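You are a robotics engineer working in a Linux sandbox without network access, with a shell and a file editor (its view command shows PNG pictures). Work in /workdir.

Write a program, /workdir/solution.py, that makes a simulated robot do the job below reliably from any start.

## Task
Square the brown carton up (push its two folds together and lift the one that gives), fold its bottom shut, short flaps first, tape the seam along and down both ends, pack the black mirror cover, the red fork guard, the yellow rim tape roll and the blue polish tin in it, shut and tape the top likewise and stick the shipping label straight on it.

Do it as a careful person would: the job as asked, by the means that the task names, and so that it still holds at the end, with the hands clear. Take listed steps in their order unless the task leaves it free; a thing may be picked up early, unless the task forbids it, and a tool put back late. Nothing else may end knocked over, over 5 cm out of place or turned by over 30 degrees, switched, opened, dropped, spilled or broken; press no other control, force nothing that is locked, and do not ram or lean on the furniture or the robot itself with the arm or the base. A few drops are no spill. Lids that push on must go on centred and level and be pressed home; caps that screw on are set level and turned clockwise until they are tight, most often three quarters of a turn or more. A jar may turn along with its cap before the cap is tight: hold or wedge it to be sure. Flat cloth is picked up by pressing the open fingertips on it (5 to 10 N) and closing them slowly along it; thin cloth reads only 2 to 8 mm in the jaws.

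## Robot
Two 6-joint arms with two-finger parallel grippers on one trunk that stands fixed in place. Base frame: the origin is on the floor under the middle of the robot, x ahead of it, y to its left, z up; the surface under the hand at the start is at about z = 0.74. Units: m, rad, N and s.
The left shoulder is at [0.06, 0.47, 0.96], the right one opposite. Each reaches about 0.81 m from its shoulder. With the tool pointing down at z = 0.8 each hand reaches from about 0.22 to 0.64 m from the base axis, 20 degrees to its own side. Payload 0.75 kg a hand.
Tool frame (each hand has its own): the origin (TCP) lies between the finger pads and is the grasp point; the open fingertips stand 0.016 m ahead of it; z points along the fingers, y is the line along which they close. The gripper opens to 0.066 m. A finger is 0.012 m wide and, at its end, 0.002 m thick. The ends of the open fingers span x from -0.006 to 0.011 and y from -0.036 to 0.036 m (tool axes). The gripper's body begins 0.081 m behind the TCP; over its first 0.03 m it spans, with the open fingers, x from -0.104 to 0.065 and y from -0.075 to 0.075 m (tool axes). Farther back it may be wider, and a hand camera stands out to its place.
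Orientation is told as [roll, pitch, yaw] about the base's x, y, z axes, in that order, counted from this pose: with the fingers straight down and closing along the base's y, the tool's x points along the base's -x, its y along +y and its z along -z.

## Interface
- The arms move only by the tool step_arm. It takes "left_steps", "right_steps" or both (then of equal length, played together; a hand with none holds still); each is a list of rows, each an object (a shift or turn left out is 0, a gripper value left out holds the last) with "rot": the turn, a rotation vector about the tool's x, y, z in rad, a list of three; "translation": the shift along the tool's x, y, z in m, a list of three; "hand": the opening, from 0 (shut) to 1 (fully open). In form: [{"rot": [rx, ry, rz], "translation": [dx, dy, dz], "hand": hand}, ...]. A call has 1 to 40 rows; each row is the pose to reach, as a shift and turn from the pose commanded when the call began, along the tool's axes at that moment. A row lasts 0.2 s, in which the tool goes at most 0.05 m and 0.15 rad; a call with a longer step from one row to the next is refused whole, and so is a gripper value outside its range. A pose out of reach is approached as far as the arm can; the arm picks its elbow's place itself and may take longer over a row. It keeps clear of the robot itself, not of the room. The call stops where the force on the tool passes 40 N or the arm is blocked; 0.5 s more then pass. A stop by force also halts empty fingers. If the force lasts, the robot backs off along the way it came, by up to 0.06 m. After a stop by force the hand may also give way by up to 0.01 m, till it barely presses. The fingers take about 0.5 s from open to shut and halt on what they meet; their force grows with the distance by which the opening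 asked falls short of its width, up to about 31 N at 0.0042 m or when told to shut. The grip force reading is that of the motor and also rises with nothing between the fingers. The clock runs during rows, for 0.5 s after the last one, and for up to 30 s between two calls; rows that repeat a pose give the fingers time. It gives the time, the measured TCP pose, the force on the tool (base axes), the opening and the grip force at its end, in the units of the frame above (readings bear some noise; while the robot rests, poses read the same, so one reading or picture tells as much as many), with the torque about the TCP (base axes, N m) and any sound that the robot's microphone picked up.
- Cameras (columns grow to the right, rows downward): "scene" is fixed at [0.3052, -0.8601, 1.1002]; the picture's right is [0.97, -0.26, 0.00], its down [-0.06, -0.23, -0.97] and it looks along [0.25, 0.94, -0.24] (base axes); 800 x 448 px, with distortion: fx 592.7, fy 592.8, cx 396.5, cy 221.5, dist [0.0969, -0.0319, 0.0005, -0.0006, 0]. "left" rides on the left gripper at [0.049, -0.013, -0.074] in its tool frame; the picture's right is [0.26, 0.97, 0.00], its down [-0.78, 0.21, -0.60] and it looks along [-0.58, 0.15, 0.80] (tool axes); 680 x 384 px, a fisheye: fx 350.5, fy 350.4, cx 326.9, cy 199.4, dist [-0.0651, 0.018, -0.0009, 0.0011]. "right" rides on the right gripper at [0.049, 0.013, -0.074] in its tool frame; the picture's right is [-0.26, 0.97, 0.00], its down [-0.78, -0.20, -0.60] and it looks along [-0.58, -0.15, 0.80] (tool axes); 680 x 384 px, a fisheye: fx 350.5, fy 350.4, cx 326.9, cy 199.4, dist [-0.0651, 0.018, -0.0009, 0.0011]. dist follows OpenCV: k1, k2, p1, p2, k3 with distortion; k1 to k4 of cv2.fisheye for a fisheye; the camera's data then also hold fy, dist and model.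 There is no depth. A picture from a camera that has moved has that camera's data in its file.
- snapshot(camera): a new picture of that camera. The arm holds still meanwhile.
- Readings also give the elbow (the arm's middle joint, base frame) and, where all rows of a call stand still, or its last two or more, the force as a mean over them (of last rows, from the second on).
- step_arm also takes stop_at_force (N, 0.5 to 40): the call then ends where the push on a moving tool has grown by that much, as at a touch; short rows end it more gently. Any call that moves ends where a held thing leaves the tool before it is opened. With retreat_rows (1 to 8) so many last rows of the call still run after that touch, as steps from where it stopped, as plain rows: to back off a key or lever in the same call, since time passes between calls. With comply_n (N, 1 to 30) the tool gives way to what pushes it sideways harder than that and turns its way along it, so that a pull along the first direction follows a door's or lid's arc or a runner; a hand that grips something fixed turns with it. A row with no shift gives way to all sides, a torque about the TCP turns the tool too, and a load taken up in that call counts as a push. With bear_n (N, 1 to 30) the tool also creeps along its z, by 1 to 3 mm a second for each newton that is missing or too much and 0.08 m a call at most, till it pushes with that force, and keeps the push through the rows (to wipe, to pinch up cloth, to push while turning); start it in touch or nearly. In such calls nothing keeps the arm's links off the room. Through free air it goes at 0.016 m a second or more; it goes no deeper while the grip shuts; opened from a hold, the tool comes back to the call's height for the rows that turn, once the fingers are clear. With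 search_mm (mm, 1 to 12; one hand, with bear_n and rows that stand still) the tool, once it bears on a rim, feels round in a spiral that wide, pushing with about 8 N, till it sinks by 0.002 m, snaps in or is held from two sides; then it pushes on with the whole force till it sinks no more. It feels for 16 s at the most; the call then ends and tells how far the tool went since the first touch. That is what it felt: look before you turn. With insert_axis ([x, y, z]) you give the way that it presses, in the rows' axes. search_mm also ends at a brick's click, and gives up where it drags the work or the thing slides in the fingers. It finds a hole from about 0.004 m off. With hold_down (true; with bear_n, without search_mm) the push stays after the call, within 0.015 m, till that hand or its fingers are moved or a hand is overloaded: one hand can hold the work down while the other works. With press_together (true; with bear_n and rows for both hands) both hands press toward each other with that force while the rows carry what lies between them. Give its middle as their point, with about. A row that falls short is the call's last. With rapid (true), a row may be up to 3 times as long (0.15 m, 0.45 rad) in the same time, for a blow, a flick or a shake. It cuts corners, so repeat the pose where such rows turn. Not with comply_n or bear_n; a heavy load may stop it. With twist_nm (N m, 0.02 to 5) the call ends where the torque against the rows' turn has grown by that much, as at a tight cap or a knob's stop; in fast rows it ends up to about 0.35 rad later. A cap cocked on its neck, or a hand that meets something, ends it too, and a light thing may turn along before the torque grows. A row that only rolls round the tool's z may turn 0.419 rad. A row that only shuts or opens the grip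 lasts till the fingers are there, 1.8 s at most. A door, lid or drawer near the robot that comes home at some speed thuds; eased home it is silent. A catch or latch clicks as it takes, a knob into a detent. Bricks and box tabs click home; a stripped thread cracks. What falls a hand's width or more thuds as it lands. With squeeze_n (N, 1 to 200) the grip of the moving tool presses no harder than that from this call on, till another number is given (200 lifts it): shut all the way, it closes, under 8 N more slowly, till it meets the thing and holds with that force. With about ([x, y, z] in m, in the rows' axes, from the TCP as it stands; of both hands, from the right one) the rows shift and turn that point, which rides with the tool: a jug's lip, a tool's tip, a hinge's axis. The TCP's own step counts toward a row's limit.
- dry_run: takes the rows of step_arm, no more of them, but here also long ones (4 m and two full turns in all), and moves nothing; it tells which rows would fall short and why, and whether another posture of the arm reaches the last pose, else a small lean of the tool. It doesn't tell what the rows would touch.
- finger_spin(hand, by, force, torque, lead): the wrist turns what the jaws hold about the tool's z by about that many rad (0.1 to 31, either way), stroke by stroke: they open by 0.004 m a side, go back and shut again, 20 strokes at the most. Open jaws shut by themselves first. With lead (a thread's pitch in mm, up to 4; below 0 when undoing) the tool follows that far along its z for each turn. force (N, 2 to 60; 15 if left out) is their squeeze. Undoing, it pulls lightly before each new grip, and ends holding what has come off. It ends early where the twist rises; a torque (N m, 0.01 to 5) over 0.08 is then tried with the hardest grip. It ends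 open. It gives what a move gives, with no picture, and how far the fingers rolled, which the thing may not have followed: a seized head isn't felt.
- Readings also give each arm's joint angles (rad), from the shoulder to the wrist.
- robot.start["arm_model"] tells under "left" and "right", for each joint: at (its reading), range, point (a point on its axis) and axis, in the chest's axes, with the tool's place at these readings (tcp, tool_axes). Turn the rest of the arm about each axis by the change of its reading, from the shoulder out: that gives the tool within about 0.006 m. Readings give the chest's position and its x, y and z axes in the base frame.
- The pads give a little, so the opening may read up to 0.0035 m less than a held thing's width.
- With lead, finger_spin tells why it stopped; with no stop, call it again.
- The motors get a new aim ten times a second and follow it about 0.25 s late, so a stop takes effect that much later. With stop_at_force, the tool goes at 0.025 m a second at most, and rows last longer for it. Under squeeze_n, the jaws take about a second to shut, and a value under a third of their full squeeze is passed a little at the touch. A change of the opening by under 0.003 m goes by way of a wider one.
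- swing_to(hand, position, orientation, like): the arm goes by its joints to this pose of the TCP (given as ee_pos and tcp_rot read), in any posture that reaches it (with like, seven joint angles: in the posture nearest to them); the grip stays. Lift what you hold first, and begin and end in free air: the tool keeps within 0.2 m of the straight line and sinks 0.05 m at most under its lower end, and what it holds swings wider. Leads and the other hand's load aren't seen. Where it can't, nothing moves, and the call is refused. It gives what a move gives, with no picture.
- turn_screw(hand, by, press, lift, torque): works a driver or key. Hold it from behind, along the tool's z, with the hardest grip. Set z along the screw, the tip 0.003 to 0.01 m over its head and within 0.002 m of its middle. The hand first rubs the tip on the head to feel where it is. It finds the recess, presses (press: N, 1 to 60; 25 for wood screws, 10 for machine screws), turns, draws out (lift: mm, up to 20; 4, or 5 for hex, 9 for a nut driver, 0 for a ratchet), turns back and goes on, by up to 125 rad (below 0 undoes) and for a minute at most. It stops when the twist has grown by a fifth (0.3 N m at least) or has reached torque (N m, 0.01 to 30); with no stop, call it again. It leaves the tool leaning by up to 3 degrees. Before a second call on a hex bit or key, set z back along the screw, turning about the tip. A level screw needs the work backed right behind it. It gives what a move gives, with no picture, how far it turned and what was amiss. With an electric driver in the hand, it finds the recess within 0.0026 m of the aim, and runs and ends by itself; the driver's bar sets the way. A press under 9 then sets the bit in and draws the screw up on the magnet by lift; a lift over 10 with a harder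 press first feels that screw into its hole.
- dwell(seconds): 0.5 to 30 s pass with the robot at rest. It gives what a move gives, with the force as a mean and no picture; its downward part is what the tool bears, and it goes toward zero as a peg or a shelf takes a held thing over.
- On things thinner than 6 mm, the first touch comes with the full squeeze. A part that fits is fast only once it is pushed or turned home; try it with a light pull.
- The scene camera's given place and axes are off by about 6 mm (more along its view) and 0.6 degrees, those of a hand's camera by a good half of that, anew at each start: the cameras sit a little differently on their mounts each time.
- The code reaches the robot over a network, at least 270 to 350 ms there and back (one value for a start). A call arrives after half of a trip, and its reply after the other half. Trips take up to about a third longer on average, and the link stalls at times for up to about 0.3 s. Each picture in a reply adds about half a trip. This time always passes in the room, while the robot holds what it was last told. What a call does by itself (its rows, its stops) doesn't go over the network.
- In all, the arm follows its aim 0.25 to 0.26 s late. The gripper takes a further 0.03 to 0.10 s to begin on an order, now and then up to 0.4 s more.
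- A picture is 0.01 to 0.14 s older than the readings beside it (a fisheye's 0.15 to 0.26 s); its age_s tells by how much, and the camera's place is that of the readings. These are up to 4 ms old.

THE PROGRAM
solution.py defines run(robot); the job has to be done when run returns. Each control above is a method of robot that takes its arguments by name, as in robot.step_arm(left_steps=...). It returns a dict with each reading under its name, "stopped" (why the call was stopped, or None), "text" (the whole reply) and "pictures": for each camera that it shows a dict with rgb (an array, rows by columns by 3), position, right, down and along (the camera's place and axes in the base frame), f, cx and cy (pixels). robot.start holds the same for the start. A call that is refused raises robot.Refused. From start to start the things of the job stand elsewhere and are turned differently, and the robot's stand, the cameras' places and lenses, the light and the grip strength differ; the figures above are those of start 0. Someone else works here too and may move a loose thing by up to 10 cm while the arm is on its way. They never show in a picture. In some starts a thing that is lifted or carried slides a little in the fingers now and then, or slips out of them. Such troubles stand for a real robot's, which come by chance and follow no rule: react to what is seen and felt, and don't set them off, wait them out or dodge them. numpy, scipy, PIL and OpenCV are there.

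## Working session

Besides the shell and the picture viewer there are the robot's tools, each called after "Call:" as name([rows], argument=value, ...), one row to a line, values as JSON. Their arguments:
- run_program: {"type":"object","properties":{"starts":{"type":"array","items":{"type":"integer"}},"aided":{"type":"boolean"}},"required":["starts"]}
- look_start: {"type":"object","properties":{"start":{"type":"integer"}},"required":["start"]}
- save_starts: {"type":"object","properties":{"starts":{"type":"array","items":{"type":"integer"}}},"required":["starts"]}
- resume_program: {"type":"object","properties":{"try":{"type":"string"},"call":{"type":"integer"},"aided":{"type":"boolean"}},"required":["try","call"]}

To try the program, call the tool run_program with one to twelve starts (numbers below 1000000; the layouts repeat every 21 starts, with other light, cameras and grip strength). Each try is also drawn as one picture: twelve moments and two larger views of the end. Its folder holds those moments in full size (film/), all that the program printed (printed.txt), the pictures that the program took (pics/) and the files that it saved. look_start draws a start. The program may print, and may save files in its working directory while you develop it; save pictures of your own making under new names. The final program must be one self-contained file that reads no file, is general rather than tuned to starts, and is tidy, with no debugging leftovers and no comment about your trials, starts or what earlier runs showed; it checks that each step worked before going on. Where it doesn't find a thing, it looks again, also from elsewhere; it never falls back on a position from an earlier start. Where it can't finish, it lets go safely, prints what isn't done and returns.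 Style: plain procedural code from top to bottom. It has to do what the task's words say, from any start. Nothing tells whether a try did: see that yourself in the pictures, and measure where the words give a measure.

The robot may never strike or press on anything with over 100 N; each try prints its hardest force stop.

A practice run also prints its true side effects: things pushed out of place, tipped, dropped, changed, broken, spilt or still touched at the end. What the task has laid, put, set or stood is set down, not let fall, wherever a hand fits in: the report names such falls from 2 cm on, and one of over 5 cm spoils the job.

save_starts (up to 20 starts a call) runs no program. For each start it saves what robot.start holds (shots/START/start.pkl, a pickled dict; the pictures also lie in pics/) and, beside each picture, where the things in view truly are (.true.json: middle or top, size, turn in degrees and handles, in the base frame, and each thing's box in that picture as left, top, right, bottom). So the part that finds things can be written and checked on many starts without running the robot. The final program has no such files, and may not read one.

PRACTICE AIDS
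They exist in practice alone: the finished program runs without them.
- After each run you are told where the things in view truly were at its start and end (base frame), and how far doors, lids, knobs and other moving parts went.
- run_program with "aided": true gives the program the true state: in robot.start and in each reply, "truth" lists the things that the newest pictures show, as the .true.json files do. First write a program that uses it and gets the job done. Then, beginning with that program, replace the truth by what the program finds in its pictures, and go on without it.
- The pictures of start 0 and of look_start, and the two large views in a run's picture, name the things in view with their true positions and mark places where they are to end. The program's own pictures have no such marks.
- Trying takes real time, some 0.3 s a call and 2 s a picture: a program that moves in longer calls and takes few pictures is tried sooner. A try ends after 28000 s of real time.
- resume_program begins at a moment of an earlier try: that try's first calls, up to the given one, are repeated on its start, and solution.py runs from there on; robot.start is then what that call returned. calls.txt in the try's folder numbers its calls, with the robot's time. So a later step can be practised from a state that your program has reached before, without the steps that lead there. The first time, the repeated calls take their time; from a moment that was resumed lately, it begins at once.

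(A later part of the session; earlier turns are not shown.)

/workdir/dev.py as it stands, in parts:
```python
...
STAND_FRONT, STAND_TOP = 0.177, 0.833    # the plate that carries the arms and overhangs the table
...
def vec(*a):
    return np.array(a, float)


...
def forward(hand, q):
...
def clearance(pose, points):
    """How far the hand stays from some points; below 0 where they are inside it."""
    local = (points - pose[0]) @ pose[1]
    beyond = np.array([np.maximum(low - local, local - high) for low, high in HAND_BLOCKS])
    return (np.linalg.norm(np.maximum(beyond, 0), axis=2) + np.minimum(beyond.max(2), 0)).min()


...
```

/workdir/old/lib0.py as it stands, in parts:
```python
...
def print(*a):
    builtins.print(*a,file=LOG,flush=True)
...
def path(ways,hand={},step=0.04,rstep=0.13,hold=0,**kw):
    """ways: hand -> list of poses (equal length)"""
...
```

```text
truly, at the start (base frame, m): brown carton middle [0.299, 0.18, 0.742], turned -89.0 degrees; black mirror cover middle [0.553, 0.352, 0.755], turned 3.0 degrees; brown carton inside top [0.254, 0.179, 0.818], turned -89.0 degrees; red fork guard middle [0.315, 0.454, 0.753], turned 25.0 degrees; yellow rim tape roll middle [0.623, 0.435, 0.75], turned -134.0 degrees; blue polish tin middle [0.534, 0.205, 0.754], turned -145.0 degrees; shipping label middle [0.588, -0.156, 0.815], turned -86.0 degrees; brown carton back wall middle [0.301, 0.03, 0.751], turned to 178.0 degrees (shut 90.0, open 0.0); brown carton back bottom flap middle [0.212, 0.029, 0.751], turned to 0.0 degrees (shut 90.0, open 0.0); brown carton back top flap middle [0.39, 0.031, 0.751], turned to 0.0 degrees (shut 90.0, open 0.0); brown carton front bottom flap middle [0.21, 0.179, 0.742], turned to 0.0 degrees (shut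 90.0, open 0.0); brown carton left wall middle [0.299, 0.21, 0.748], turned to 2.0 degrees (shut 90.0, open 0.0); brown carton front top flap middle [0.388, 0.181, 0.742], turned to 0.0 degrees (shut 90.0, open 0.0); brown carton left bottom flap middle [0.214, 0.209, 0.748], turned to 0.0 degrees (shut 90.0, open 0.0); brown carton left top flap middle [0.384, 0.211, 0.748], turned to 0.0 degrees (shut 90.0, open 0.0); red tape gun middle [0.376, -0.252, 0.769], turned 6.0 degrees
truly, at the end (base frame, m): brown carton middle [0.379, 0.034, 0.792], turned -21.0 degrees; shipping label middle [0.339, -0.069, 0.845], turned -111.0 degrees; red tail lamp middle [0.391, -0.554, 0.76], turned -90.0 degrees; red tail lens middle [0.233, -0.565, 0.752], turned -90.0 degrees; red lamp lead middle [0.324, -0.608, 0.761]; red tape gun middle [0.376, -0.254, 0.769], turned 6.0 degrees; lead board middle [0.417, -0.592, 0.749], turned -90.0 degrees; green lamp lead middle [0.454, -0.608, 0.761]; red plug middle [0.391, -0.659, 0.764], turned -90.0 degrees; orange indicator lens middle [0.233, -0.665, 0.754], turned -90.0 degrees; green indicator lamp middle [0.521, -0.554, 0.76], turned -90.0 degrees; brown carton back wall middle [0.328, -0.111, 0.792], turned to 91.5 degrees (shut 90.0, open 0.0); brown carton back top flap middle [0.342, -0.075, 0.843], turned to 90.3 degrees (shut 90.0, open 0.0); green plug middle [0.521, -0.659, 0.764], turned -90.0 degrees; brown carton right top flap middle [0.417, -0.063, 0.839], turned to 90.5 degrees (shut 90.0, open 0.0)
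truly, parts that move: brown carton back wall turns from 90 (shut) to 0 (open) degrees: 178 at the start, 45 to 178 on the way, 91.5 at the end; brown carton back bottom flap turns from 90 (shut) to 0 (open) degrees: 0 at the start, -68.6 to 90.3 on the way, 90 at the end; brown carton back top flap turns from 90 (shut) to 0 (open) degrees: 0 at the start, -69 to 90.3 on the way, 90.3 at the end; brown carton front bottom flap turns from 90 (shut) to 0 (open) degrees: 0 at the start, -69 to 90.3 on the way, 90 at the end; brown carton left wall turns from 90 (shut) to 0 (open) degrees: 2 at the start, 2 to 135 on the way, 88.5 at the end; brown carton front top flap turns from 90 (shut) to 0 (open) degrees: 0 at the start, -69.1 to 90.4 on the way, 90.3 at the end; brown carton left bottom flap turns from 90 (shut) to 0 (open) degrees: 0 at the start, 0 to 149.6 on the way, 89.7 at the end; brown carton left top flap turns from 90 (shut) to 0 (open) degrees: 0 at the start, 0 to 139.5 on the way, 90 at the end

start 201: the program ran to its end; ended at 1049 s after 426 calls; force stops 0; side effects: none; picture: runs/080_start201/film.png
truly, at the start (base frame, m): brown carton middle [0.431, 0.087, 0.742], turned -92.0 degrees; black mirror cover middle [0.305, 0.249, 0.755], turned -178.0 degrees; brown carton inside top [0.387, 0.089, 0.818], turned -92.0 degrees; red fork guard middle [0.467, 0.389, 0.753], turned 66.0 degrees; yellow rim tape roll middle [0.312, 0.422, 0.75], turned 31.0 degrees; blue polish tin middle [0.316, 0.319, 0.754], turned -177.0 degrees; shipping label middle [0.657, -0.249, 0.815], turned -58.0 degrees; brown carton back bottom flap middle [0.337, -0.059, 0.751], turned to 0.0 degrees (shut 90.0, open 0.0); brown carton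 front bottom flap middle [0.343, 0.091, 0.742], turned to 0.0 degrees (shut 90.0, open 0.0); brown carton right bottom flap middle [0.34, -0.089, 0.744], turned to -0.0 degrees (shut 90.0, open 0.0); brown carton left bottom flap middle [0.348, 0.121, 0.748], turned to 0.0 degrees (shut 90.0, open 0.0); brown carton back wall middle [0.426, -0.062, 0.751], turned to 178.0 degrees (shut 90.0, open 0.0); brown carton right wall middle [0.425, -0.093, 0.744], turned to 2.0 degrees (shut 90.0, open 0.0); brown carton left wall middle [0.432, 0.118, 0.748], turned to 2.0 degrees (shut 90.0, open 0.0); brown carton back top flap middle [0.515, -0.066, 0.751], turned to 0.0 degrees (shut 90.0, open 0.0); brown carton right top flap middle [0.51, -0.095, 0.744], turned to -0.0 degrees (shut 90.0, open 0.0)
truly, at the end (base frame, m): brown carton middle [0.404, 0.034, 0.792], turned -27.0 degrees; shipping label middle [0.355, -0.066, 0.845], turned -117.0 degrees; red tape gun middle [0.401, -0.316, 0.769], turned 11.0 degrees; red tail lens middle [0.283, -0.665, 0.752], turned -90.0 degrees; brown carton back wall middle [0.338, -0.105, 0.792], turned to 91.6 degrees (shut 90.0, open 0.0); brown carton back top flap middle [0.355, -0.071, 0.843], turned to 90.2 degrees (shut 90.0, open 0.0); red lamp lead middle [0.374, -0.708, 0.761]; brown carton right top flap middle [0.432, -0.067, 0.839], turned to 90.0 degrees (shut 90.0, open 0.0); lead board middle [0.467, -0.692, 0.749], turned -90.0 degrees; orange indicator lens middle [0.283, -0.765, 0.754], turned -90.0 degrees
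truly, parts that move: brown carton back bottom flap turns from 90 (shut) to 0 (open) degrees: 0 at the start, -68.1 to 90.3 on the way, 90 at the end; brown carton front bottom flap turns from 90 (shut) to 0 (open) degrees: 0 at the start, -67.7 to 90.3 on the way, 90 at the end; brown carton right bottom flap turns from 90 (shut) to 0 (open) degrees: -0 at the start, -0 to 139.8 on the way, 89.7 at the end; brown carton left bottom flap turns from 90 (shut) to 0 (open) degrees: 0 at the start, 0 to 148.1 on the way, 89.7 at the end; brown carton back wall turns from 90 (shut) to 0 (open) degrees: 178 at the start, 45 to 178 on the way, 91.6 at the end; brown carton right wall turns from 90 (shut) to 0 (open) degrees: 2 at the start, 2 to 135 on the way, 88.4 at the end; brown carton left wall turns from 90 (shut) to 0 (open) degrees: 2 at the start, 2 to 135 on the way, 88.4 at the end; brown carton back top flap turns from 90 (shut) to 0 (open) degrees: 0 at the start, -68.1 to 90.3 on the way, 90.2 at the end

start 202: the program ran to its end; ended at 974 s after 402 calls; force stops 0; side effects: none; picture: runs/080_start202/film.png
truly, at the start (base frame, m): brown carton middle [0.361, 0.133, 0.742], turned -85.0 degrees; black mirror cover middle [0.515, 0.543, 0.755], turned 175.0 degrees; brown carton inside top [0.316, 0.129, 0.818], turned -85.0 degrees; red fork guard middle [0.318, 0.329, 0.753], turned -37.0 degrees; yellow rim tape roll middle [0.523, 0.417, 0.75], turned 155.0 degrees; blue polish tin middle [0.314, 0.492, 0.754], turned -142.0 degrees; shipping label middle [0.593, -0.215, 0.815], turned -70.0 degrees; brown carton back bottom flap middle [0.284, -0.024, 0.751], turned to 0.0 degrees (shut 90.0, open 0.0); brown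 carton right bottom flap middle [0.291, -0.053, 0.744], turned to -0.0 degrees (shut 90.0, open 0.0); brown carton back wall middle [0.373, -0.016, 0.751], turned to 178.0 degrees (shut 90.0, open 0.0); brown carton right wall middle [0.375, -0.047, 0.744], turned to 2.0 degrees (shut 90.0, open 0.0); brown carton front bottom flap middle [0.272, 0.126, 0.742], turned to 0.0 degrees (shut 90.0, open 0.0); brown carton left bottom flap middle [0.274, 0.156, 0.748], turned to 0.0 degrees (shut 90.0, open 0.0); brown carton left wall middle [0.358, 0.163, 0.748], turned to 2.0 degrees (shut 90.0, open 0.0); brown carton back top flap middle [0.462, -0.009, 0.751], turned to 0.0 degrees (shut 90.0, open 0.0); brown carton right top flap middle [0.46, -0.039, 0.744], turned to -0.0 degrees (shut 90.0, open 0.0)
truly, at the end (base frame, m): brown carton middle [0.385, 0.037, 0.792], turned -22.0 degrees; shipping label middle [0.342, -0.066, 0.845], turned -113.0 degrees; red tape gun middle [0.354, -0.297, 0.769], turned 12.0 degrees; red tail lamp middle [0.391, -0.604, 0.76], turned -90.0 degrees; red tail lens middle [0.233, -0.615, 0.752], turned -90.0 degrees; red lamp lead middle [0.324, -0.658, 0.761]; lead board middle [0.417, -0.642, 0.749], turned -90.0 degrees; green lamp lead middle [0.454, -0.658, 0.761]; green indicator lamp middle [0.521, -0.604, 0.76], turned -90.0 degrees; brown carton back wall middle [0.332, -0.107, 0.792], turned to 91.7 degrees (shut 90.0, open 0.0); brown carton back top flap middle [0.346, -0.071, 0.843], turned to 90.3 degrees (shut 90.0, open 0.0); red plug middle [0.391, -0.709, 0.764], turned -90.0 degrees; orange indicator lens middle [0.233, -0.715, 0.754], turned -90.0 degrees; brown carton right top flap middle [0.422, -0.061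, 0.839], turned to 90.1 degrees (shut 90.0, open 0.0)
truly, parts that move: brown carton back bottom flap turns from 90 (shut) to 0 (open) degrees: 0 at the start, -66.5 to 90.3 on the way, 90 at the end; brown carton right bottom flap turns from 90 (shut) to 0 (open) degrees: -0 at the start, -0 to 141.9 on the way, 89.7 at the end; brown carton back wall turns from 90 (shut) to 0 (open) degrees: 178 at the start, 45.8 to 178 on the way, 91.7 at the end; brown carton right wall turns from 90 (shut) to 0 (open) degrees: 2 at the start, 2 to 134.2 on the way, 88.3 at the end; brown carton front bottom flap turns from 90 (shut) to 0 (open) degrees: 0 at the start, -67.9 to 90.3 on the way, 90 at the end; brown carton left bottom flap turns from 90 (shut) to 0 (open) degrees: 0 at the start, 0 to 147.9 on the way, 89.7 at the end; brown carton left wall turns from 90 (shut) to 0 (open) degrees: 2 at the start, 2 to 134.2 on the way, 88.3 at the end; brown carton back top flap turns from 90 (shut) to 0 (open) degrees: 0 at the start, -68.2 to 90.3 on the way, 90.3 at the end

start 203: the program ran to its end; ended at 1021 s after 427 calls; force stops 0; side effects: none; picture: runs/080_start203/film.png
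truly, at the start (base frame, m): brown carton middle [0.359, 0.102, 0.742], turned -61.0 degrees; black mirror cover middle [0.424, 0.332, 0.755], turned 56.0 degrees; brown carton inside top [0.32, 0.08, 0.818], turned -61.0 degrees; red fork guard middle [0.427, 0.484, 0.753], turned 35.0 degrees; yellow rim tape roll middle [0.587, 0.147, 0.75], turned -64.0 degrees; blue polish tin middle [0.56, 0.502, 0.754], turned 130.0 degrees; shipping label middle [0.655, -0.243, 0.815], turned -124.0 degrees; brown carton back bottom flap middle [0.354, -0.072, 0.751], turned to 0.0 degrees (shut 90.0, open 0.0); brown carton back wall middle [0.432, -0.029, 0.751], turned to 178.0 degrees (shut 90.0, open 0.0); brown carton front bottom flap middle [0.281, 0.058, 0.742], turned to 0.0 degrees (shut 90.0, open 0.0); brown carton left bottom flap middle [0.27, 0.087, 0.748], turned to 0.0 degrees (shut 90.0, open 0.0); brown carton left wall middle [0.344, 0.128, 0.748], turned to 2.0 degrees (shut 90.0, open 0.0); brown carton right bottom flap middle [0.372, -0.097, 0.744], turned to -0.0 degrees (shut 90.0, open 0.0); brown carton right wall middle [0.446, -0.056, 0.744], turned to 2.0 degrees (shut 90.0, open 0.0); brown carton back top flap middle [0.509, 0.014, 0.751], turned to 0.0 degrees (shut 90.0, open 0.0); brown carton front top flap middle [0.436, 0.145, 0.742], turned to 0.0 degrees (shut 90.0, open 0.0)
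truly, at the end (base frame, m): brown carton middle [0.392, 0.053, 0.792], turned -25.0 degrees; shipping label middle [0.342, -0.043, 0.845], turned -116.0 degrees; red tape gun middle [0.425, -0.348, 0.769], turned -2.0 degrees; red tail lens middle [0.283, -0.665, 0.752], turned -90.0 degrees; red tail lamp middle [0.441, -0.654, 0.76], turned -90.0 degrees; red lamp lead middle [0.375, -0.708, 0.761]; brown carton back wall middle [0.329, -0.087, 0.792], turned to 91.3 degrees (shut 90.0, open 0.0); brown carton back top flap middle [0.345, -0.052, 0.843], turned to 90.3 degrees (shut 90.0, open 0.0); lead board middle [0.467, -0.692, 0.749], turned -90.0 degrees; orange indicator lens middle [0.283, -0.765, 0.754], turned -90.0 degrees; brown carton right top flap middle [0.422, -0.047, 0.839], turned to 90.9 degrees (shut 90.0, open 0.0)
truly, parts that move: brown carton back bottom flap turns from 90 (shut) to 0 (open) degrees: 0 at the start, -66 to 90.3 on the way, 90 at the end; brown carton back wall turns from 90 (shut) to 0 (open) degrees: 178 at the start, 45 to 178 on the way, 91.3 at the end; brown carton front bottom flap turns from 90 (shut) to 0 (open) degrees: 0 at the start, -67.7 to 90.3 on the way, 90 at the end; brown carton left bottom flap turns from 90 (shut) to 0 (open) degrees: 0 at the start, 0 to 148.4 on the way, 89.7 at the end; brown carton left wall turns from 90 (shut) to 0 (open) degrees: 2 at the start, 2 to 135 on the way, 88.7 at the end; brown carton right bottom flap turns from 90 (shut) to 0 (open) degrees: -0 at the start, -0 to 141.7 on the way, 89.7 at the end; brown carton right wall turns from 90 (shut) to 0 (open) degrees: 2 at the start, 2 to 135 on the way, 88.7 at the end; brown carton back top flap turns from 90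 (shut) to 0 (open) degrees: 0 at the start, -67.5 to 90.3 on the way, 90.3 at the end

start 204: the program ran to its end; ended at 1043 s after 420 calls; force stops 0; side effects: none; picture: runs/080_start204/film.png
truly, at the start (base frame, m): brown carton middle [0.314, 0.118, 0.742], turned -87.0 degrees; black mirror cover middle [0.27, 0.301, 0.755], turned -19.0 degrees; brown carton inside top [0.269, 0.116, 0.818], turned -87.0 degrees; red fork guard middle [0.35, 0.462, 0.753], turned 74.0 degrees; yellow rim tape roll middle [0.454, 0.338, 0.75], turned -158.0 degrees; blue polish tin middle [0.539, 0.148, 0.754], turned 147.0 degrees; shipping label middle [0.551, -0.213, 0.815], turned -97.0 degrees; brown carton back wall middle [0.323, -0.031, 0.751], turned to 178.0 degrees (shut 90.0, open 0.0); brown carton back bottom flap middle [0.234, -0.037, 0.751], turned to 0.0 degrees (shut 90.0, open 0.0); brown carton right wall middle [0.325, -0.062, 0.744], turned to 2.0 degrees (shut 90.0, open 0.0); brown carton front bottom flap middle [0.225, 0.113, 0.742], turned to 0.0 degrees (shut 90.0, open 0.0); brown carton right bottom flap middle [0.24, -0.066, 0.744], turned to -0.0 degrees (shut 90.0, open 0.0); brown carton left wall middle [0.312, 0.148, 0.748], turned to 2.0 degrees (shut 90.0, open 0.0); brown carton left bottom flap middle [0.227, 0.143, 0.748], turned to 0.0 degrees (shut 90.0, open 0.0); brown carton back top flap middle [0.411, -0.026, 0.751], turned to 0.0 degrees (shut 90.0, open 0.0); brown carton right top flap middle [0.409, -0.056, 0.744], turned to -0.0 degrees (shut 90.0, open 0.0)
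truly, at the end (base frame, m): brown carton middle [0.389, 0.04, 0.792], turned -22.0 degrees; shipping label middle [0.347, -0.062, 0.845], turned -114.0 degrees; red tape gun middle [0.353, -0.345, 0.769], turned 13.0 degrees; red tail lamp middle [0.391, -0.654, 0.76], turned -90.0 degrees; red tail lens middle [0.233, -0.665, 0.752], turned -90.0 degrees; red lamp lead middle [0.324, -0.708, 0.761]; brown carton back wall middle [0.334, -0.103, 0.792], turned to 91.5 degrees (shut 90.0, open 0.0); brown carton back top flap middle [0.349, -0.068, 0.843], turned to 90.3 degrees (shut 90.0, open 0.0); lead board middle [0.417, -0.692, 0.749], turned -90.0 degrees; green indicator lamp middle [0.521, -0.654, 0.76], turned -90.0 degrees; brown carton right top flap middle [0.425, -0.059, 0.839], turned to 90.0 degrees (shut 90.0, open 0.0); label feeder middle [0.578, -0.215, 0.777], turned -98.0 degrees; red plug middle [0.391, -0.759, 0.764], turned -90.0 degrees
truly, parts that move: brown carton back wall turns from 90 (shut) to 0 (open) degrees: 178 at the start, 45 to 178 on the way, 91.5 at the end; brown carton back bottom flap turns from 90 (shut) to 0 (open) degrees: 0 at the start, -68.1 to 90.3 on the way, 90 at the end; brown carton right wall turns from 90 (shut) to 0 (open) degrees: 2 at the start, 2 to 135 on the way, 88.5 at the end; brown carton front bottom flap turns from 90 (shut) to 0 (open) degrees: 0 at the start, -68.5 to 90.3 on the way, 90 at the end; brown carton right bottom flap turns from 90 (shut) to 0 (open) degrees: -0 at the start, -0 to 141.9 on the way, 89.7 at the end; brown carton left wall turns from 90 (shut) to 0 (open) degrees: 2 at the start, 2 to 135 on the way, 88.5 at the end; brown carton left bottom flap turns from 90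 (shut) to 0 (open) degrees: 0 at the start, 0 to 146.6 on the way, 89.7 at the end; brown carton back top flap turns from 90 (shut) to 0 (open) degrees: 0 at the start, -68.2 to 90.3 on the way, 90.3 at the end

start 205: the program ran to its end; ended at 1185 s after 509 calls; force stops 4, the hardest at 52 N; side effects: none; picture: runs/080_start205/film.png
truly, at the start (base frame, m): brown carton middle [0.353, 0.094, 0.742], turned -95.0 degrees; black mirror cover middle [0.299, 0.36, 0.755], turned -97.0 degrees; brown carton inside top [0.308, 0.098, 0.818], turned -95.0 degrees; red fork guard middle [0.463, 0.446, 0.753], turned -76.0 degrees; yellow rim tape roll middle [0.558, 0.063, 0.75], turned -164.0 degrees; blue polish tin middle [0.559, 0.338, 0.754], turned -55.0 degrees; shipping label middle [0.598, -0.276, 0.815], turned -96.0 degrees; red tail lamp middle [0.441, -0.654, 0.76], turned -90.0 degrees; red lamp lead middle [0.375, -0.708, 0.761]; red tail lens middle [0.283, -0.665, 0.752], turned -90.0 degrees; lead board middle [0.467, -0.692, 0.749], turned -90.0 degrees; red plug middle [0.441, -0.759, 0.764], turned -90.0 degrees; green lamp lead middle [0.504, -0.708, 0.761]; green indicator lamp middle [0.571, -0.654, 0.76], turned -90.0 degrees; orange indicator lens middle [0.283, -0.765, 0.754], turned -90.0 degrees; green plug middle [0.571, -0.759, 0.764], turned -90.0 degrees
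truly, at the end (base frame, m): brown carton middle [0.411, 0.071, 0.792], turned -39.0 degrees; shipping label middle [0.599, -0.276, 0.815], turned -96.0 degrees; red tape gun middle [0.291, -0.188, 0.786], turned -37.0 degrees; red tail lens middle [0.283, -0.665, 0.752], turned -90.0 degrees; red tail lamp middle [0.441, -0.654, 0.76], turned -90.0 degrees; red lamp lead middle [0.375, -0.708, 0.761]; brown carton left top flap middle [0.312, 0.054, 0.839], turned to 90.0 degrees (shut 90.0, open 0.0); brown carton left wall middle [0.281, 0.077, 0.792], turned to 88.5 degrees (shut 90.0, open 0.0); brown carton front top flap middle [0.387, 0.041, 0.843], turned to 90.3 degrees (shut 90.0, open 0.0); lead board middle [0.467, -0.692, 0.749], turned -90.0 degrees; orange indicator lens middle [0.283, -0.765, 0.754], turned -90.0 degrees; brown carton back wall middle [0.318, -0.051, 0.792], turned to 91.5 degrees (shut 90.0, open 0.0)
truly, parts that move: brown carton left bottom flap turns from 90 (shut) to 0 (open) degrees: 0 at the start, 0 to 147.3 on the way, 89.8 at the end; brown carton left wall turns from 90 (shut) to 0 (open) degrees: 2 at the start, 2 to 133.8 on the way, 88.5 at the end; brown carton left top flap turns from 90 (shut) to 0 (open) degrees: 0 at the start, 0 to 140.6 on the way, 90 at the end; brown carton front bottom flap turns from 90 (shut) to 0 (open) degrees: 0 at the start, -68.9 to 90.3 on the way, 90 at the end; brown carton right wall turns from 90 (shut) to 0 (open) degrees: 2 at the start, 2 to 133.8 on the way, 88.5 at the end; brown carton right top flap turns from 90 (shut) to 0 (open) degrees: -0 at the start, -0 to 149.4 on the way, 90.4 at the end; brown carton back wall turns from 90 (shut) to 0 (open) degrees: 178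 at the start, 46.2 to 178 on the way, 91.5 at the end; brown carton back top flap turns from 90 (shut) to 0 (open) degrees: 0 at the start, -68.3 to 90.3 on the way, 90.2 at the end
Stopped: the tape gun was not found. Not done: taping the top, labelling.

start 206: the program ran to its end; ended at 1072 s after 448 calls; force stops 0; side effects: none; picture: runs/080_start206/film.png
truly, at the start (base frame, m): brown carton middle [0.382, 0.117, 0.742], turned -75.0 degrees; black mirror cover middle [0.26, 0.344, 0.755], turned 123.0 degrees; brown carton inside top [0.339, 0.105, 0.818], turned -75.0 degrees; red fork guard middle [0.587, 0.49, 0.753], turned 174.0 degrees; yellow rim tape roll middle [0.381, 0.337, 0.75], turned -26.0 degrees; blue polish tin middle [0.569, 0.293, 0.754], turned -117.0 degrees; shipping label middle [0.537, -0.187, 0.815], turned -92.0 degrees; brown carton front bottom flap middle [0.297, 0.094, 0.742], turned to 0.0 degrees (shut 90.0, open 0.0); brown carton back bottom flap middle [0.337, -0.051, 0.751], turned to 0.0 degrees (shut 90.0, open 0.0); brown carton left bottom flap middle [0.293, 0.124, 0.748], turned to 0.0 degrees (shut 90.0, open 0.0); brown carton right bottom flap middle [0.349, -0.079, 0.744], turned to -0.0 degrees (shut 90.0, open 0.0); brown carton back wall middle [0.422, -0.027, 0.751], turned to 178.0 degrees (shut 90.0, open 0.0); brown carton left wall middle [0.374, 0.146, 0.748], turned to 2.0 degrees (shut 90.0, open 0.0); brown carton right wall middle [0.431, -0.056, 0.744], turned to 2.0 degrees (shut 90.0, open 0.0); brown carton front top flap middle [0.468, 0.141, 0.742], turned to 0.0 degrees (shut 90.0, open 0.0); brown carton left top flap middle [0.456, 0.169, 0.748],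 turned to 0.0 degrees (shut 90.0, open 0.0)
truly, at the end (base frame, m): brown carton middle [0.381, 0.033, 0.792], turned -22.0 degrees; shipping label middle [0.34, -0.067, 0.845], turned -112.0 degrees; red tape gun middle [0.398, -0.315, 0.769], turned 3.0 degrees; red tail lamp middle [0.391, -0.604, 0.76], turned -90.0 degrees; red tail lens middle [0.233, -0.615, 0.752], turned -90.0 degrees; red lamp lead middle [0.325, -0.658, 0.761]; lead board middle [0.417, -0.642, 0.749], turned -90.0 degrees; brown carton back wall middle [0.328, -0.111, 0.792], turned to 91.5 degrees (shut 90.0, open 0.0); brown carton back top flap middle [0.342, -0.075, 0.843], turned to 90.3 degrees (shut 90.0, open 0.0); green indicator lamp middle [0.521, -0.604, 0.76], turned -90.0 degrees; red plug middle [0.391, -0.709, 0.764], turned -90.0 degrees; orange indicator lens middle [0.233, -0.715, 0.754], turned -90.0 degrees; brown carton right top flap middle [0.418, -0.065, 0.839], turned to 90.2 degrees (shut 90.0, open 0.0); label feeder middle [0.565, -0.187, 0.777], turned -92.0 degrees
truly, parts that move: brown carton front bottom flap turns from 90 (shut) to 0 (open) degrees: 0 at the start, -68.4 to 90.3 on the way, 90 at the end; brown carton back bottom flap turns from 90 (shut) to 0 (open) degrees: 0 at the start, -68.7 to 90.3 on the way, 90 at the end; brown carton left bottom flap turns from 90 (shut) to 0 (open) degrees: 0 at the start, 0 to 148.1 on the way, 89.7 at the end; brown carton right bottom flap turns from 90 (shut) to 0 (open) degrees: -0 at the start, -0 to 141.9 on the way, 89.7 at the end; brown carton back wall turns from 90 (shut) to 0 (open) degrees: 178 at the start, 45.5 to 178 on the way, 91.5 at the end; brown carton left wall turns from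 90 (shut) to 0 (open) degrees: 2 at the start, 2 to 134.5 on the way, 88.5 at the end; brown carton right wall turns from 90 (shut) to 0 (open) degrees: 2 at the start, 2 to 134.5 on the way, 88.5 at the end; brown carton front top flap turns from 90 (shut) to 0 (open) degrees: 0 at the start, -69.3 to 90.3 on the way, 90.3 at the end

start 207: the program ran to its end; ended at 1039 s after 438 calls; force stops 0; side effects: none; picture: runs/080_start207/film.png
truly, at the start (base frame, m): brown carton middle [0.399, 0.101, 0.742], turned -116.0 degrees; black mirror cover middle [0.441, 0.306, 0.755], turned -25.0 degrees; brown carton inside top [0.359, 0.12, 0.818], turned -116.0 degrees; red fork guard middle [0.445, 0.477, 0.753], turned 87.0 degrees; yellow rim tape roll middle [0.654, 0.16, 0.75], turned -158.0 degrees; blue polish tin middle [0.608, 0.375, 0.754], turned 42.0 degrees; shipping label middle [0.677, -0.231, 0.815], turned -101.0 degrees; brown carton back bottom flap middle [0.254, 0.005, 0.751], turned to 0.0 degrees (shut 90.0, open 0.0); brown carton back wall middle [0.334, -0.034, 0.751], turned to 178.0 degrees (shut 90.0, open 0.0); brown carton back top flap middle [0.414, -0.073, 0.751], turned to 0.0 degrees (shut 90.0, open 0.0); brown carton front bottom flap middle [0.319, 0.139, 0.742], turned to 0.0 degrees (shut 90.0, open 0.0); brown carton left bottom flap middle [0.336, 0.165, 0.748], turned to 0.0 degrees (shut 90.0, open 0.0); brown carton left wall middle [0.412, 0.128, 0.748], turned to 2.0 degrees (shut 90.0, open 0.0); brown carton front top flap middle [0.479, 0.062, 0.742], turned to 0.0 degrees (shut 90.0, open 0.0); brown carton left top flap middle [0.489, 0.09, 0.748], turned to 0.0 degrees (shut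 90.0, open 0.0); red tape gun middle [0.422, -0.297, 0.769], turned 1.0 degrees
truly, at the end (base frame, m): brown carton middle [0.392, 0.041, 0.792], turned -23.0 degrees; shipping label middle [0.349, -0.058, 0.845], turned -114.0 degrees; red tape gun middle [0.421, -0.299, 0.769], turned 1.0 degrees; red tail lens middle [0.283, -0.665, 0.752], turned -90.0 degrees; red lamp lead middle [0.374, -0.708, 0.761]; brown carton back wall middle [0.335, -0.102, 0.792], turned to 91.2 degrees (shut 90.0, open 0.0); brown carton back top flap middle [0.35, -0.067, 0.843], turned to 90.2 degrees (shut 90.0, open 0.0); lead board middle [0.467, -0.692, 0.749], turned -90.0 degrees; brown carton right top flap middle [0.427, -0.058, 0.839], turned to 90.0 degrees (shut 90.0, open 0.0); orange indicator lens middle [0.283, -0.765, 0.754], turned -90.0 degrees; green lamp lead middle [0.504, -0.708, 0.761]
truly, parts that move: brown carton back bottom flap turns from 90 (shut) to 0 (open) degrees: 0 at the start, -68.1 to 90.3 on the way, 90 at the end; brown carton back wall turns from 90 (shut) to 0 (open) degrees: 178 at the start, 46.9 to 178 on the way, 91.2 at the end; brown carton back top flap turns from 90 (shut) to 0 (open) degrees: 0 at the start, -68.3 to 90.3 on the way, 90.2 at the end; brown carton front bottom flap turns from 90 (shut) to 0 (open) degrees: 0 at the start, -69.1 to 90.3 on the way, 90 at the end; brown carton left bottom flap turns from 90 (shut) to 0 (open) degrees: 0 at the start, 0 to 147.5 on the way, 89.7 at the end; brown carton left wall turns from 90 (shut) to 0 (open) degrees: 2 at the start, 2 to 133.1 on the way, 88.8 at the end; brown carton front top flap turns from 90 (shut) to 0 (open) degrees: 0 at the start, -69.4 to 90.3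 on the way, 90.3 at the end; brown carton left top flap turns from 90 (shut) to 0 (open) degrees: 0 at the start, 0 to 139.6 on the way, 90 at the end

start 208: the program ran to its end; ended at 1095 s after 444 calls; force stops 0; side effects: none; picture: runs/080_start208/film.png
truly, at the start (base frame, m): brown carton middle [0.451, 0.124, 0.742], turned -84.0 degrees; black mirror cover middle [0.316, 0.342, 0.755], turned 67.0 degrees; brown carton inside top [0.407, 0.119, 0.818], turned -84.0 degrees; red fork guard middle [0.595, 0.296, 0.753], turned -69.0 degrees; yellow rim tape roll middle [0.542, 0.499, 0.75], turned 106.0 degrees; blue polish tin middle [0.452, 0.396, 0.754], turned -129.0 degrees; shipping label middle [0.672, -0.184, 0.815], turned -108.0 degrees; brown carton back bottom flap middle [0.378, -0.034, 0.751], turned to 0.0 degrees (shut 90.0, open 0.0); brown carton front bottom flap middle [0.363, 0.115, 0.742], turned to 0.0 degrees (shut 90.0, open 0.0); brown carton left bottom flap middle [0.363, 0.145, 0.748], turned to 0.0 degrees (shut 90.0, open 0.0); brown carton right bottom flap middle [0.386, -0.064, 0.744], turned to -0.0 degrees (shut 90.0, open 0.0); brown carton back wall middle [0.467, -0.025, 0.751], turned to 178.0 degrees (shut 90.0, open 0.0); brown carton left wall middle [0.448, 0.154, 0.748], turned to 2.0 degrees (shut 90.0, open 0.0); brown carton back top flap middle [0.555, -0.016, 0.751], turned to 0.0 degrees (shut 90.0, open 0.0); red tape gun middle [0.426, -0.22, 0.769], turned 10.0 degrees; brown carton front top flap middle [0.539, 0.133, 0.742], turned to 0.0 degrees (shut 90.0, open 0.0)
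truly, at the end (base frame, m): brown carton middle [0.397, 0.045, 0.792], turned -25.0 degrees; shipping label middle [0.35, -0.054, 0.845], turned -116.0 degrees; red tail lens middle [0.283, -0.615, 0.752], turned -90.0 degrees; red tail lamp middle [0.441, -0.604, 0.76], turned -90.0 degrees; red lamp lead middle [0.374, -0.658, 0.761]; red tape gun middle [0.425, -0.224, 0.769], turned 10.0 degrees; lead board middle [0.467, -0.642, 0.749], turned -90.0 degrees; orange indicator lens middle [0.283, -0.715, 0.754], turned -90.0 degrees; brown carton back wall middle [0.335, -0.096, 0.792], turned to 91.6 degrees (shut 90.0, open 0.0); brown carton back top flap middle [0.351, -0.061, 0.843], turned to 90.2 degrees (shut 90.0, open 0.0); green lamp lead middle [0.504, -0.658, 0.761]; green indicator lamp middle [0.571, -0.604, 0.76], turned -90.0 degrees; brown carton right top flap middle [0.428, -0.055, 0.839], turned to 90.0 degrees (shut 90.0, open 0.0)
truly, parts that move: brown carton back bottom flap turns from 90 (shut) to 0 (open) degrees: 0 at the start, -67.5 to 90.3 on the way, 90 at the end; brown carton front bottom flap turns from 90 (shut) to 0 (open) degrees: 0 at the start, -69.3 to 90.3 on the way, 90 at the end; brown carton left bottom flap turns from 90 (shut) to 0 (open) degrees: 0 at the start, 0 to 146.7 on the way, 89.7 at the end; brown carton right bottom flap turns from 90 (shut) to 0 (open) degrees: -0 at the start, -0 to 141.3 on the way, 89.7 at the end; brown carton back wall turns from 90 (shut) to 0 (open) degrees: 178 at the start, 45 to 178 on the way, 91.6 at the end; brown carton left wall turns from 90 (shut) to 0 (open) degrees: 2 at the start, 2 to 135 on the way, 88.4 at the end; brown carton back top flap turns from 90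 (shut) to 0 (open) degrees: 0 at the start, -68.1 to 90.3 on the way, 90.2 at the end; brown carton front top flap turns from 90 (shut) to 0 (open) degrees: 0 at the start, -69.7 to 90.3 on the way, 90.3 at the end
```

```bash
cd /workdir; ./sm 080 170 8
```

```text
== /workdir/runs/080_start118 402 calls
   !! #176 ["right hand out of reach, approached as far as the arm can: row 13 (row 13: the arm would meet the robot's body; short by 0.007 m and 0.0 rad)"]
      ~ #176 False R e[0 0 0] F[-1  1 -1]
   !! #348 ["right hand out of reach, approached as far as the arm can: row 13 (row 13: the arm would meet the robot's body; short by 0.008 m and 0.0 rad)"]
      ~ #348 False R e[0 0 0] F[2 0 0]
== /workdir/runs/080_start121 428 calls
== /workdir/runs/080_start122 434 calls
   !! #249 ["left hand out of reach, approached as far as the arm can: row 1 (row 1: the arm would meet the robot's body; short by 0.011 m and 0.017 rad)"]
      ~ #249 False L e[0 0 0] F[ 3 -3 -2]
   !! #251 ["left hand out of reach, approached as far as the arm can: row 13 (row 13: the arm would meet the robot's body; short by 0.004 m and 0.0 rad)"]
      ~ #251 False L e[0 0 0] F[-2  1  2]
== /workdir/runs/080_start200 421 calls
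== /workdir/runs/080_start201 426 calls
== /workdir/runs/080_start202 402 calls
   !! #176 ["right hand out of reach, approached as far as the arm can: row 13 (row 13: the arm would meet the robot's body; short by 0.007 m and 0.0 rad)"]
      ~ #176 False R e[0 0 0] F[0 1 0]
   !! #348 ["right hand out of reach, approached as far as the arm can: row 13 (row 13: the arm would meet the robot's body; short by 0.008 m and 0.0 rad)"]
      ~ #348 False R e[0 0 0] F[-1  0  0]
== /workdir/runs/080_start203 427 calls
== /workdir/runs/080_start204 420 calls
   !! #366 ["right hand out of reach, approached as far as the arm can: row 13 (row 13: the arm can't take that pose from this posture; short by 0.005 m and 0.0 rad)"]
      ~ #366 False R e[0 0 0] F[ 0  1 -2]
== /workdir/runs/080_start205 509 calls
   !! #192 ['stopped in row 14 (right hand): the force on the tool passed its limit at 50 N (the readings are from after the stop); the commanded pose is now the measured
      ~ #192 False R e[0 0 0] F[-1  0  2]
  < #386 is_taped = False 
  < #415 is_taped = False 
   !! #422 ['stopped in row 6 (right hand): the force on the tool passed its limit at 52 N (the readings are from after the stop); the commanded pose is now the measured 
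      ~ #422 False R e[0 0 0] F[-3  0  4]
    < #460 shows_tape = False 
  < #460 is_taped = False 
Stopped: the tape gun was not found. Not done: taping the top, labelling.
== /workdir/runs/080_start206 448 calls
   !! #248 ["left hand out of reach, approached as far as the arm can: row 8 (row 8: the arm would meet the robot's body; short by 0.013 m and 0.0 rad)"]
      ~ #248 False L e[0 0 0] F[-2  2  2]
    < #301 still_there = False 
== /workdir/runs/080_start207 438 calls
    < #290 still_there = False 
== /workdir/runs/080_start208 444 calls
```

```bash
cd /workdir; ./fl 080_start205 160 200 190 | sed 's/| cover.*gun/| gun/'; echo; ./fl 080_start205 330 470 190 | sed 's/| cover.*gun/| gun/' | grep -v agreement
```

```text
 < #160 seek = gun([ 0.418 -0.284] a18.5) | gun [ 0.409 -0.289 0.769] y18.0 t0, la
 < #163 still_there = True
 #166 roller d-163 n-173 z-116 el41.4 tilt50.9 box[ 0.37 -0.032]/153
 #168 roller d-180 n-237 z-67 el41.8 tilt50.2 box[ 0.37 -0.032]/153
 < #168 take_gun = None
 > #168 t396 lay_tape
 #172 roller d-31 n8 z42 el41.5 tilt-1.3 box[ 0.372 -0.031]/154
 < #173 agreement = 0.914
 held [-44. -17.5 -15.4] rot [ 0. -1.6 -0. ] {'centre': [0.53, -0.102, 1.107], 'yaw': -14.0, 'tilt': 91}
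 #174 roller d-33 n1 z36 el41.4 tilt0.1 box[ 0.371 -0.031]/154
 < #175 agreement = 0.895
 held [-44.4 -17.5 -14.1] rot [ 0. -1.2 0. ] {'centre': [0.529, -0.106, 1.1], 'yaw': -27.0, 'tilt': 90}
 #176 roller d-35 n-1 z31 el41.3 tilt0.3 box[ 0.371 -0.031]/154
 #177 roller d-27 n-2 z-41 el41.5 tilt-0.2 box[ 0.371 -0.031]/154
 #178 roller d16 n-3 z13 el41.7 tilt0.6 box[ 0.371 -0.031]/154
 #179 roller d74 n-4 z12 el42.5 tilt0.8 box[ 0.371 -0.031]/154
 #183 roller d208 n0 z13 el42.9 tilt0.1 box[ 0.371 -0.031]/154
 #184 roller d240 n3 z-14 el43.3 tilt0.2 box[ 0.371 -0.031]/154
 #185 roller d232 n-14 z-54 el47.1 tilt2.6 box[ 0.371 -0.031]/154
 !! #186 ['heard: snap']
 #186 roller d236 n-14 z-53 el46.8 tilt3.0 box[ 0.371 -0.031]/154
 #187 roller d274 n-18 z40 el47.5 tilt5.0 box[ 0.371 -0.031]/154
 #189 roller d279 n-213 z74 el46.2 tilt3.7 box[ 0.371 -0.031]/154
 < #189 lay_tape = None
 #190 roller d-192 n-178 z-70 el60.1 tilt79.0 box[ 0.371 -0.031]/154
 !! #192 ['stopped in row 14 (right hand): the force on the tool passed its limit at 50 N (the readings are from after the stop); the commanded pose is now the measured one']
 ~ #192 False R e[0 0 0] F[-1 0 2]
 #192 roller d-173 n-158 z-70 el88.1 tilt72.1 box[ 0.371 -0.031]/154
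 < #194 return_gun = None
 < #199 agreement = 0.907
 < #199 find_standing = box([ 0.372 -0.027] a154.7 sk-2.2 fl[80 88 81 85]) | BBF 90, BTF 0, BW 92, carton [0.405 0.038 0.866] y154.0 t90, FBF 90, LBF 90, LW 87, RBF 90, RTF 0, RW 87

 < #332 fold_short_flaps = True
 < #340 find_standing = box([ 0.369 -0.023] a157.0 sk2.2 fl[ 85 88 -33 -36]) | BTF -36, BW 92, carton [0.393 0.045 0.792] y-24.0 t90, FTF -37, LBF 89, LTF 85, LW 87, RTF 90, RW 87
 < #349 fold_long_flaps = True
 < #356 find_standing = box([ 0.367 -0.03 ] a158.7 sk1.1 fl[82 88 59 51]) | BBF 90, BTF 53, BW 91, carton [0.39 0.04 0.792] y-22.0 t90, FTF 53, LBF 89, LTF 88, LW 88, RTF 90
< #356 fold_flaps = box([ 0.367 -0.03 ] a158.7 sk1.1 fl[82 88 59 51])
> #356 t0 tape_seam
 > #356 t0 take_gun
 < #359 seek = gun([ 0.418 -0.282] a37.6) | gun [ 0.411 -0.294 0.787] y32
 < #362 still_there = True
 < #368 take_gun = None
 > #368 t894 lay_tape
 < #376 lay_tape = None
 < #381 return_gun = None
 < #386 find_standing = box([ 0.367 -0.009] a150.5 sk1.0 fl[82 90 73 52]) | BTF 53, BW 91, carton [0.4 0.056 0.792] y-30.0 t90, FTF 53, LBF 89, LTF 88, LW 88, RTF 90, RW 88
 < #386 is_taped = False
 > #386 t0 take_gun
 < #389 seek = gun([ 0.408 -0.275] a23.8) | gun [ 0.4 -0.289 0.787] y20.0 t
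 < #392 still_there = True
 < #397 take_gun = None
 > #397 t960 lay_tape
 < #405 lay_tape = None
 < #410 return_gun = None
 < #415 find_standing = box([0.369 0.012] a142.0 sk1.1 fl[89 89 59 51]) | BTF 53, BW 91, carton [0.412 0.071 0.793] y-39.0 t90, FTF 53, LBF 89, LTF 88, LW 88, RTF 90, RW 88
 < #415 is_taped = False
 > #415 t0 take_gun
 < #418 seek = gun([ 0.416 -0.27 ] a27.0) | gun [ 0.408 -0.285 0.788] y23.0 t
 < #421 still_there = True
 !! #422 ['stopped in row 6 (right hand): the force on the tool passed its limit at 52 N (the readings are from after the stop); the commanded pose is now the measured one']
 ~ #422 False R e[0 0 0] F[-3 0 4]
 #424 roller d-240 n-116 z-0 el54.0 tilt64.7 box[0.364 0.011]/141
 #426 roller d-261 n-195 z11 el43.0 tilt51.9 box[0.364 0.011]/141
 < #426 take_gun = None
 > #426 t1026 lay_tape
 ~ #430 True R e[-1 -1 12] F[-6 -6 -6]
 #430 roller d-40 n14 z48 el41.5 tilt-2.3 box[0.363 0.011]/141
 held [-49.5 -17.5 -14. ] rot [ 0. -1.1 0. ] {'centre': [0.51, -0.096, 1.038], 'yaw': -19.0, 'tilt': 92}
 #432 roller d-39 n6 z40 el41.8 tilt-0.5 box[0.363 0.011]/141
 held [-49.2 -17.5 -13.4] rot [-0. -1. 0.] {'centre': [0.507, -0.099, 1.03], 'yaw': -31.0, 'tilt': 91}
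 #434 roller d-40 n5 z40 el41.7 tilt-0.5 box[0.363 0.011]/141
 ~ #435 True R e[ 2 0 13] F[ 0 0 -3]
 #435 roller d-36 n7 z-34 el41.6 tilt-1.3 box[0.363 0.011]/141
 #436 roller d8 n2 z20 el42.2 tilt0.1 box[0.363 0.011]/141
 #437 roller d68 n-2 z12 el42.7 tilt0.8 box[0.363 0.011]/141
 #441 roller d177 n-15 z15 el42.6 tilt-0.9 box[0.363 0.011]/141
 ~ #442 True R e[ 5 0 17] F[ 1 -2 3]
 #442 roller d202 n-6 z15 el42.7 tilt-2.7 box[0.363 0.011]/141
 !! #443 ['heard: snap, rip']
 ~ #443 True R e[33 -6 33] F[ 0 -1 7]
 #443 roller d162 n9 z13 el43.7 tilt-1.4 box[0.363 0.011]/141
 ~ #444 True R e[28 -7 27] F[0 6 5]
 #444 roller d146 n14 z14 el44.7 tilt-1.7 box[0.363 0.011]/141
 #445 roller d231 n-22 z38 el44.3 tilt1.9 box[0.363 0.011]/141
 !! #447 ['heard: snap']
 #447 roller d237 n-221 z74 el44.3 tilt1.2 box[0.363 0.011]/141
 < #447 lay_tape = None
 ~ #448 True R e[6 2 9] F[1 0 1]
 #448 roller d-250 n-99 z0 el54.1 tilt75.9 box[0.363 0.011]/141
 ~ #450 True R e[5 1 7] F[-3 -2 12]
 #450 roller d-239 n-110 z1 el88.1 tilt72.7 box[0.363 0.011]/141
 < #452 return_gun = None
 < #457 find_standing = box([0.368 0.013] a142.3 sk1.6 fl[89 90 84 83]) | BTF 90, BW 91, carton [0.411 0.071 0.792] y-39.0 t90, FTF 90, LBF 89, LTF 90, LW 88, RTF 90, RW 88
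 < #460 shows_tape = False
 < #460 is_taped = False
 > #460 t0 take_gun
 < #463 seek = gun([ 0.422 -0.27 ] a25.9) | gun [ 0.414 -0.284 0.789] y22.0
 < #466 still_there = True
 !! #467 ['stopped in row 5 (right hand): the force on the tool passed its limit at 40 N (the readings are from after the stop); the commanded pose is now the measured one']
 ~ #467 False R e[0 0 0] F[ 1 1 -4]
 !! #469 ['stopped in row 6 (right hand): the force on the tool passed its limit at 40 N (the readings are from after the stop); the commanded pose is now the measured one']
 ~ #469 False R e[0 0 0] F[-3 -2 5]
 !! #470 ['stopped in row 9 (right hand): the held thing left the tool; the commanded pose is now the measured one']
 ~ #470 False R e[0 0 0] F[0 0 1]
```

```bash
cd /workdir; cat > tmp/t20.py <<'E'
import sys,pickle; sys.path.insert(0,'/workdir')
from dev import *
st=np.array([[STAND_FRONT,y,z] for y in np.arange(-0.6,0.7,0.005) for z in (STAND_TOP,STAND_TOP-0.02)])
base=np.array([vec(0.06,0.47,z) for z in np.arange(0.83,0.97,0.01)])
for r,ns in (('080_start122',range(245,264)),('080_start206',range(245,262))):
  for n in ns:
    S=pickle.load(open('/workdir/runs/%s/state_%d.pkl'%(r,n),'rb')); a=S['arm']['left']; P=forward('left',a.target)
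    if P[0][2]<0.9: print(r,n,P[0],P[1][:,2],P[1][:,0],'q',a.target,'stand %.3f base %.3f'%(clearance(P,st),clearance(P,base)))
E
python3 tmp/t20.py; ./fl 080_start206 240 262 120;
```

```text
080_start122 245 [0.246 0.361 0.837] [ 0.192 -0.283 -0.94 ] [-0.527  0.778 -0.342] q [ 0.342 -0.273  2.772  0.533  0.409 -1.1  ] stand 0.019 base 0.117
080_start122 246 [0.246 0.361 0.837] [ 0.192 -0.283 -0.94 ] [-0.527  0.778 -0.342] q [ 0.342 -0.273  2.772  0.533  0.409 -1.1  ] stand 0.019 base 0.117
080_start122 247 [0.261 0.338 0.762] [ 0.192 -0.283 -0.94 ] [-0.527  0.778 -0.342] q [ 0.433  0.193  2.737  2.038  0.199 -2.561] stand -0.009 base 0.124
080_start122 248 [0.261 0.338 0.762] [ 0.192 -0.283 -0.94 ] [-0.527  0.778 -0.342] q [ 0.433  0.193  2.737  2.038  0.199 -2.561] stand -0.009 base 0.124
080_start122 249 [0.246 0.361 0.837] [ 0.192 -0.283 -0.94 ] [-0.527  0.778 -0.342] q [ 0.342 -0.273  2.772  0.533  0.409 -1.1  ] stand 0.019 base 0.117
080_start122 251 [0.261 0.338 0.762] [ 0.192 -0.283 -0.94 ] [-0.527  0.778 -0.342] q [ 0.433  0.193  2.737  2.038  0.199 -2.561] stand -0.009 base 0.124
080_start122 252 [0.26  0.339 0.769] [ 0.202 -0.286 -0.937] [-0.523  0.777 -0.35 ] q [ 0.434  0.155  2.749  1.975  0.191 -2.497] stand -0.010 base 0.121
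080_start122 253 [0.26  0.339 0.855] [ 0.202 -0.286 -0.937] [-0.523  0.777 -0.35 ] q [ 0.434 -0.28   2.686  0.407  0.455 -0.885] stand 0.037 base 0.139
080_start122 258 [0.258 0.372 0.84 ] [ 0.089 -0.384 -0.919] [-0.69   0.642 -0.335] q [ 0.117 -0.178  2.691  0.708  0.606 -1.257] stand 0.037 base 0.129
080_start122 259 [0.258 0.372 0.84 ] [ 0.089 -0.384 -0.919] [-0.69   0.642 -0.335] q [ 0.117 -0.178  2.691  0.708  0.606 -1.257] stand 0.037 base 0.129
080_start122 260 [0.265 0.341 0.766] [ 0.089 -0.384 -0.919] [-0.69   0.642 -0.335] q [ 0.27   0.214  2.683  1.452  0.356 -1.926] stand 0.004 base 0.142
080_start122 261 [0.265 0.341 0.766] [ 0.089 -0.384 -0.919] [-0.69   0.642 -0.335] q [ 0.27   0.214  2.683  1.452  0.356 -1.926] stand 0.004 base 0.142
080_start122 262 [0.258 0.372 0.84 ] [ 0.089 -0.384 -0.919] [-0.69   0.642 -0.335] q [ 0.117 -0.178  2.691  0.708  0.606 -1.257] stand 0.037 base 0.129
080_start206 246 [0.242 0.362 0.837] [ 0.197 -0.28  -0.94 ] [-0.541  0.768 -0.342] q [ 0.35  -0.288  2.784  0.52   0.403 -1.063] stand 0.016 base 0.113
080_start206 247 [0.242 0.362 0.837] [ 0.197 -0.28  -0.94 ] [-0.541  0.768 -0.342] q [ 0.35  -0.288  2.784  0.52   0.403 -1.063] stand 0.016 base 0.113
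080_start206 248 [0.258 0.34  0.762] [ 0.197 -0.28  -0.94 ] [-0.541  0.768 -0.342] q [ 0.439  0.189  2.749  2.109  0.199 -2.609] stand -0.011 base 0.121
080_start206 249 [0.256 0.343 0.774] [ 0.194 -0.277 -0.941] [-0.541  0.77  -0.338] q [ 0.427  0.118  2.758  1.77   0.176 -2.278] stand -0.011 base 0.119
080_start206 256 [0.255 0.371 0.84 ] [ 0.058 -0.39  -0.919] [-0.638  0.694 -0.335] q [ 0.113 -0.168  2.681  0.693  0.638 -1.319] stand 0.032 base 0.129
080_start206 257 [0.255 0.371 0.84 ] [ 0.058 -0.39  -0.919] [-0.638  0.694 -0.335] q [ 0.113 -0.168  2.681  0.693  0.638 -1.319] stand 0.032 base 0.129
080_start206 258 [0.26  0.34  0.766] [ 0.058 -0.39  -0.919] [-0.638  0.694 -0.335] q [ 0.27   0.215  2.68   1.38   0.375 -1.93 ] stand -0.000 base 0.142
080_start206 259 [0.26  0.34  0.766] [ 0.058 -0.39  -0.919] [-0.638  0.694 -0.335] q [ 0.27   0.215  2.68   1.38   0.375 -1.93 ] stand -0.000 base 0.142
080_start206 260 [0.255 0.371 0.84 ] [ 0.058 -0.39  -0.919] [-0.638  0.694 -0.335] q [ 0.113 -0.168  2.681  0.693  0.638 -1.319] stand 0.032 base 0.129
 < #240 agreement = 0.942
 < #240 find_standing = box([ 0.363 -0.019] a157.9 sk2.2 fl[ 0 0 -35 -38]) | BBF 90, BTF -37, BW 92, carton [0.387 0.05 
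< #240 splay = box([ 0.363 -0.019] a157.9 sk2.2 fl[ 0 0 -35 -38])
> #240 t0 pack
 > #241 t562 pack_one mirror cover
 < #244 seek = patch([0.251 0.349] h125.2 97x57) | cover [0.26 0.344 0.755] y123.0 t0, tin [0.569 0.293 0.754] y-117.0 t
 < #247 still_there = True
 !! #248 ["left hand out of reach, approached as far as the arm can: row 8 (row 8: the arm would meet the robot's body; 
 ~ #248 False L e[0 0 0] F[-2 2 2]
 < #254 seek = patch([0.253 0.35 ] h128.3 96x55) | cover [0.26 0.344 0.755] y123.0 t0, tin [0.569 0.293 0.754] y-117.0 t
 < #257 still_there = True
```

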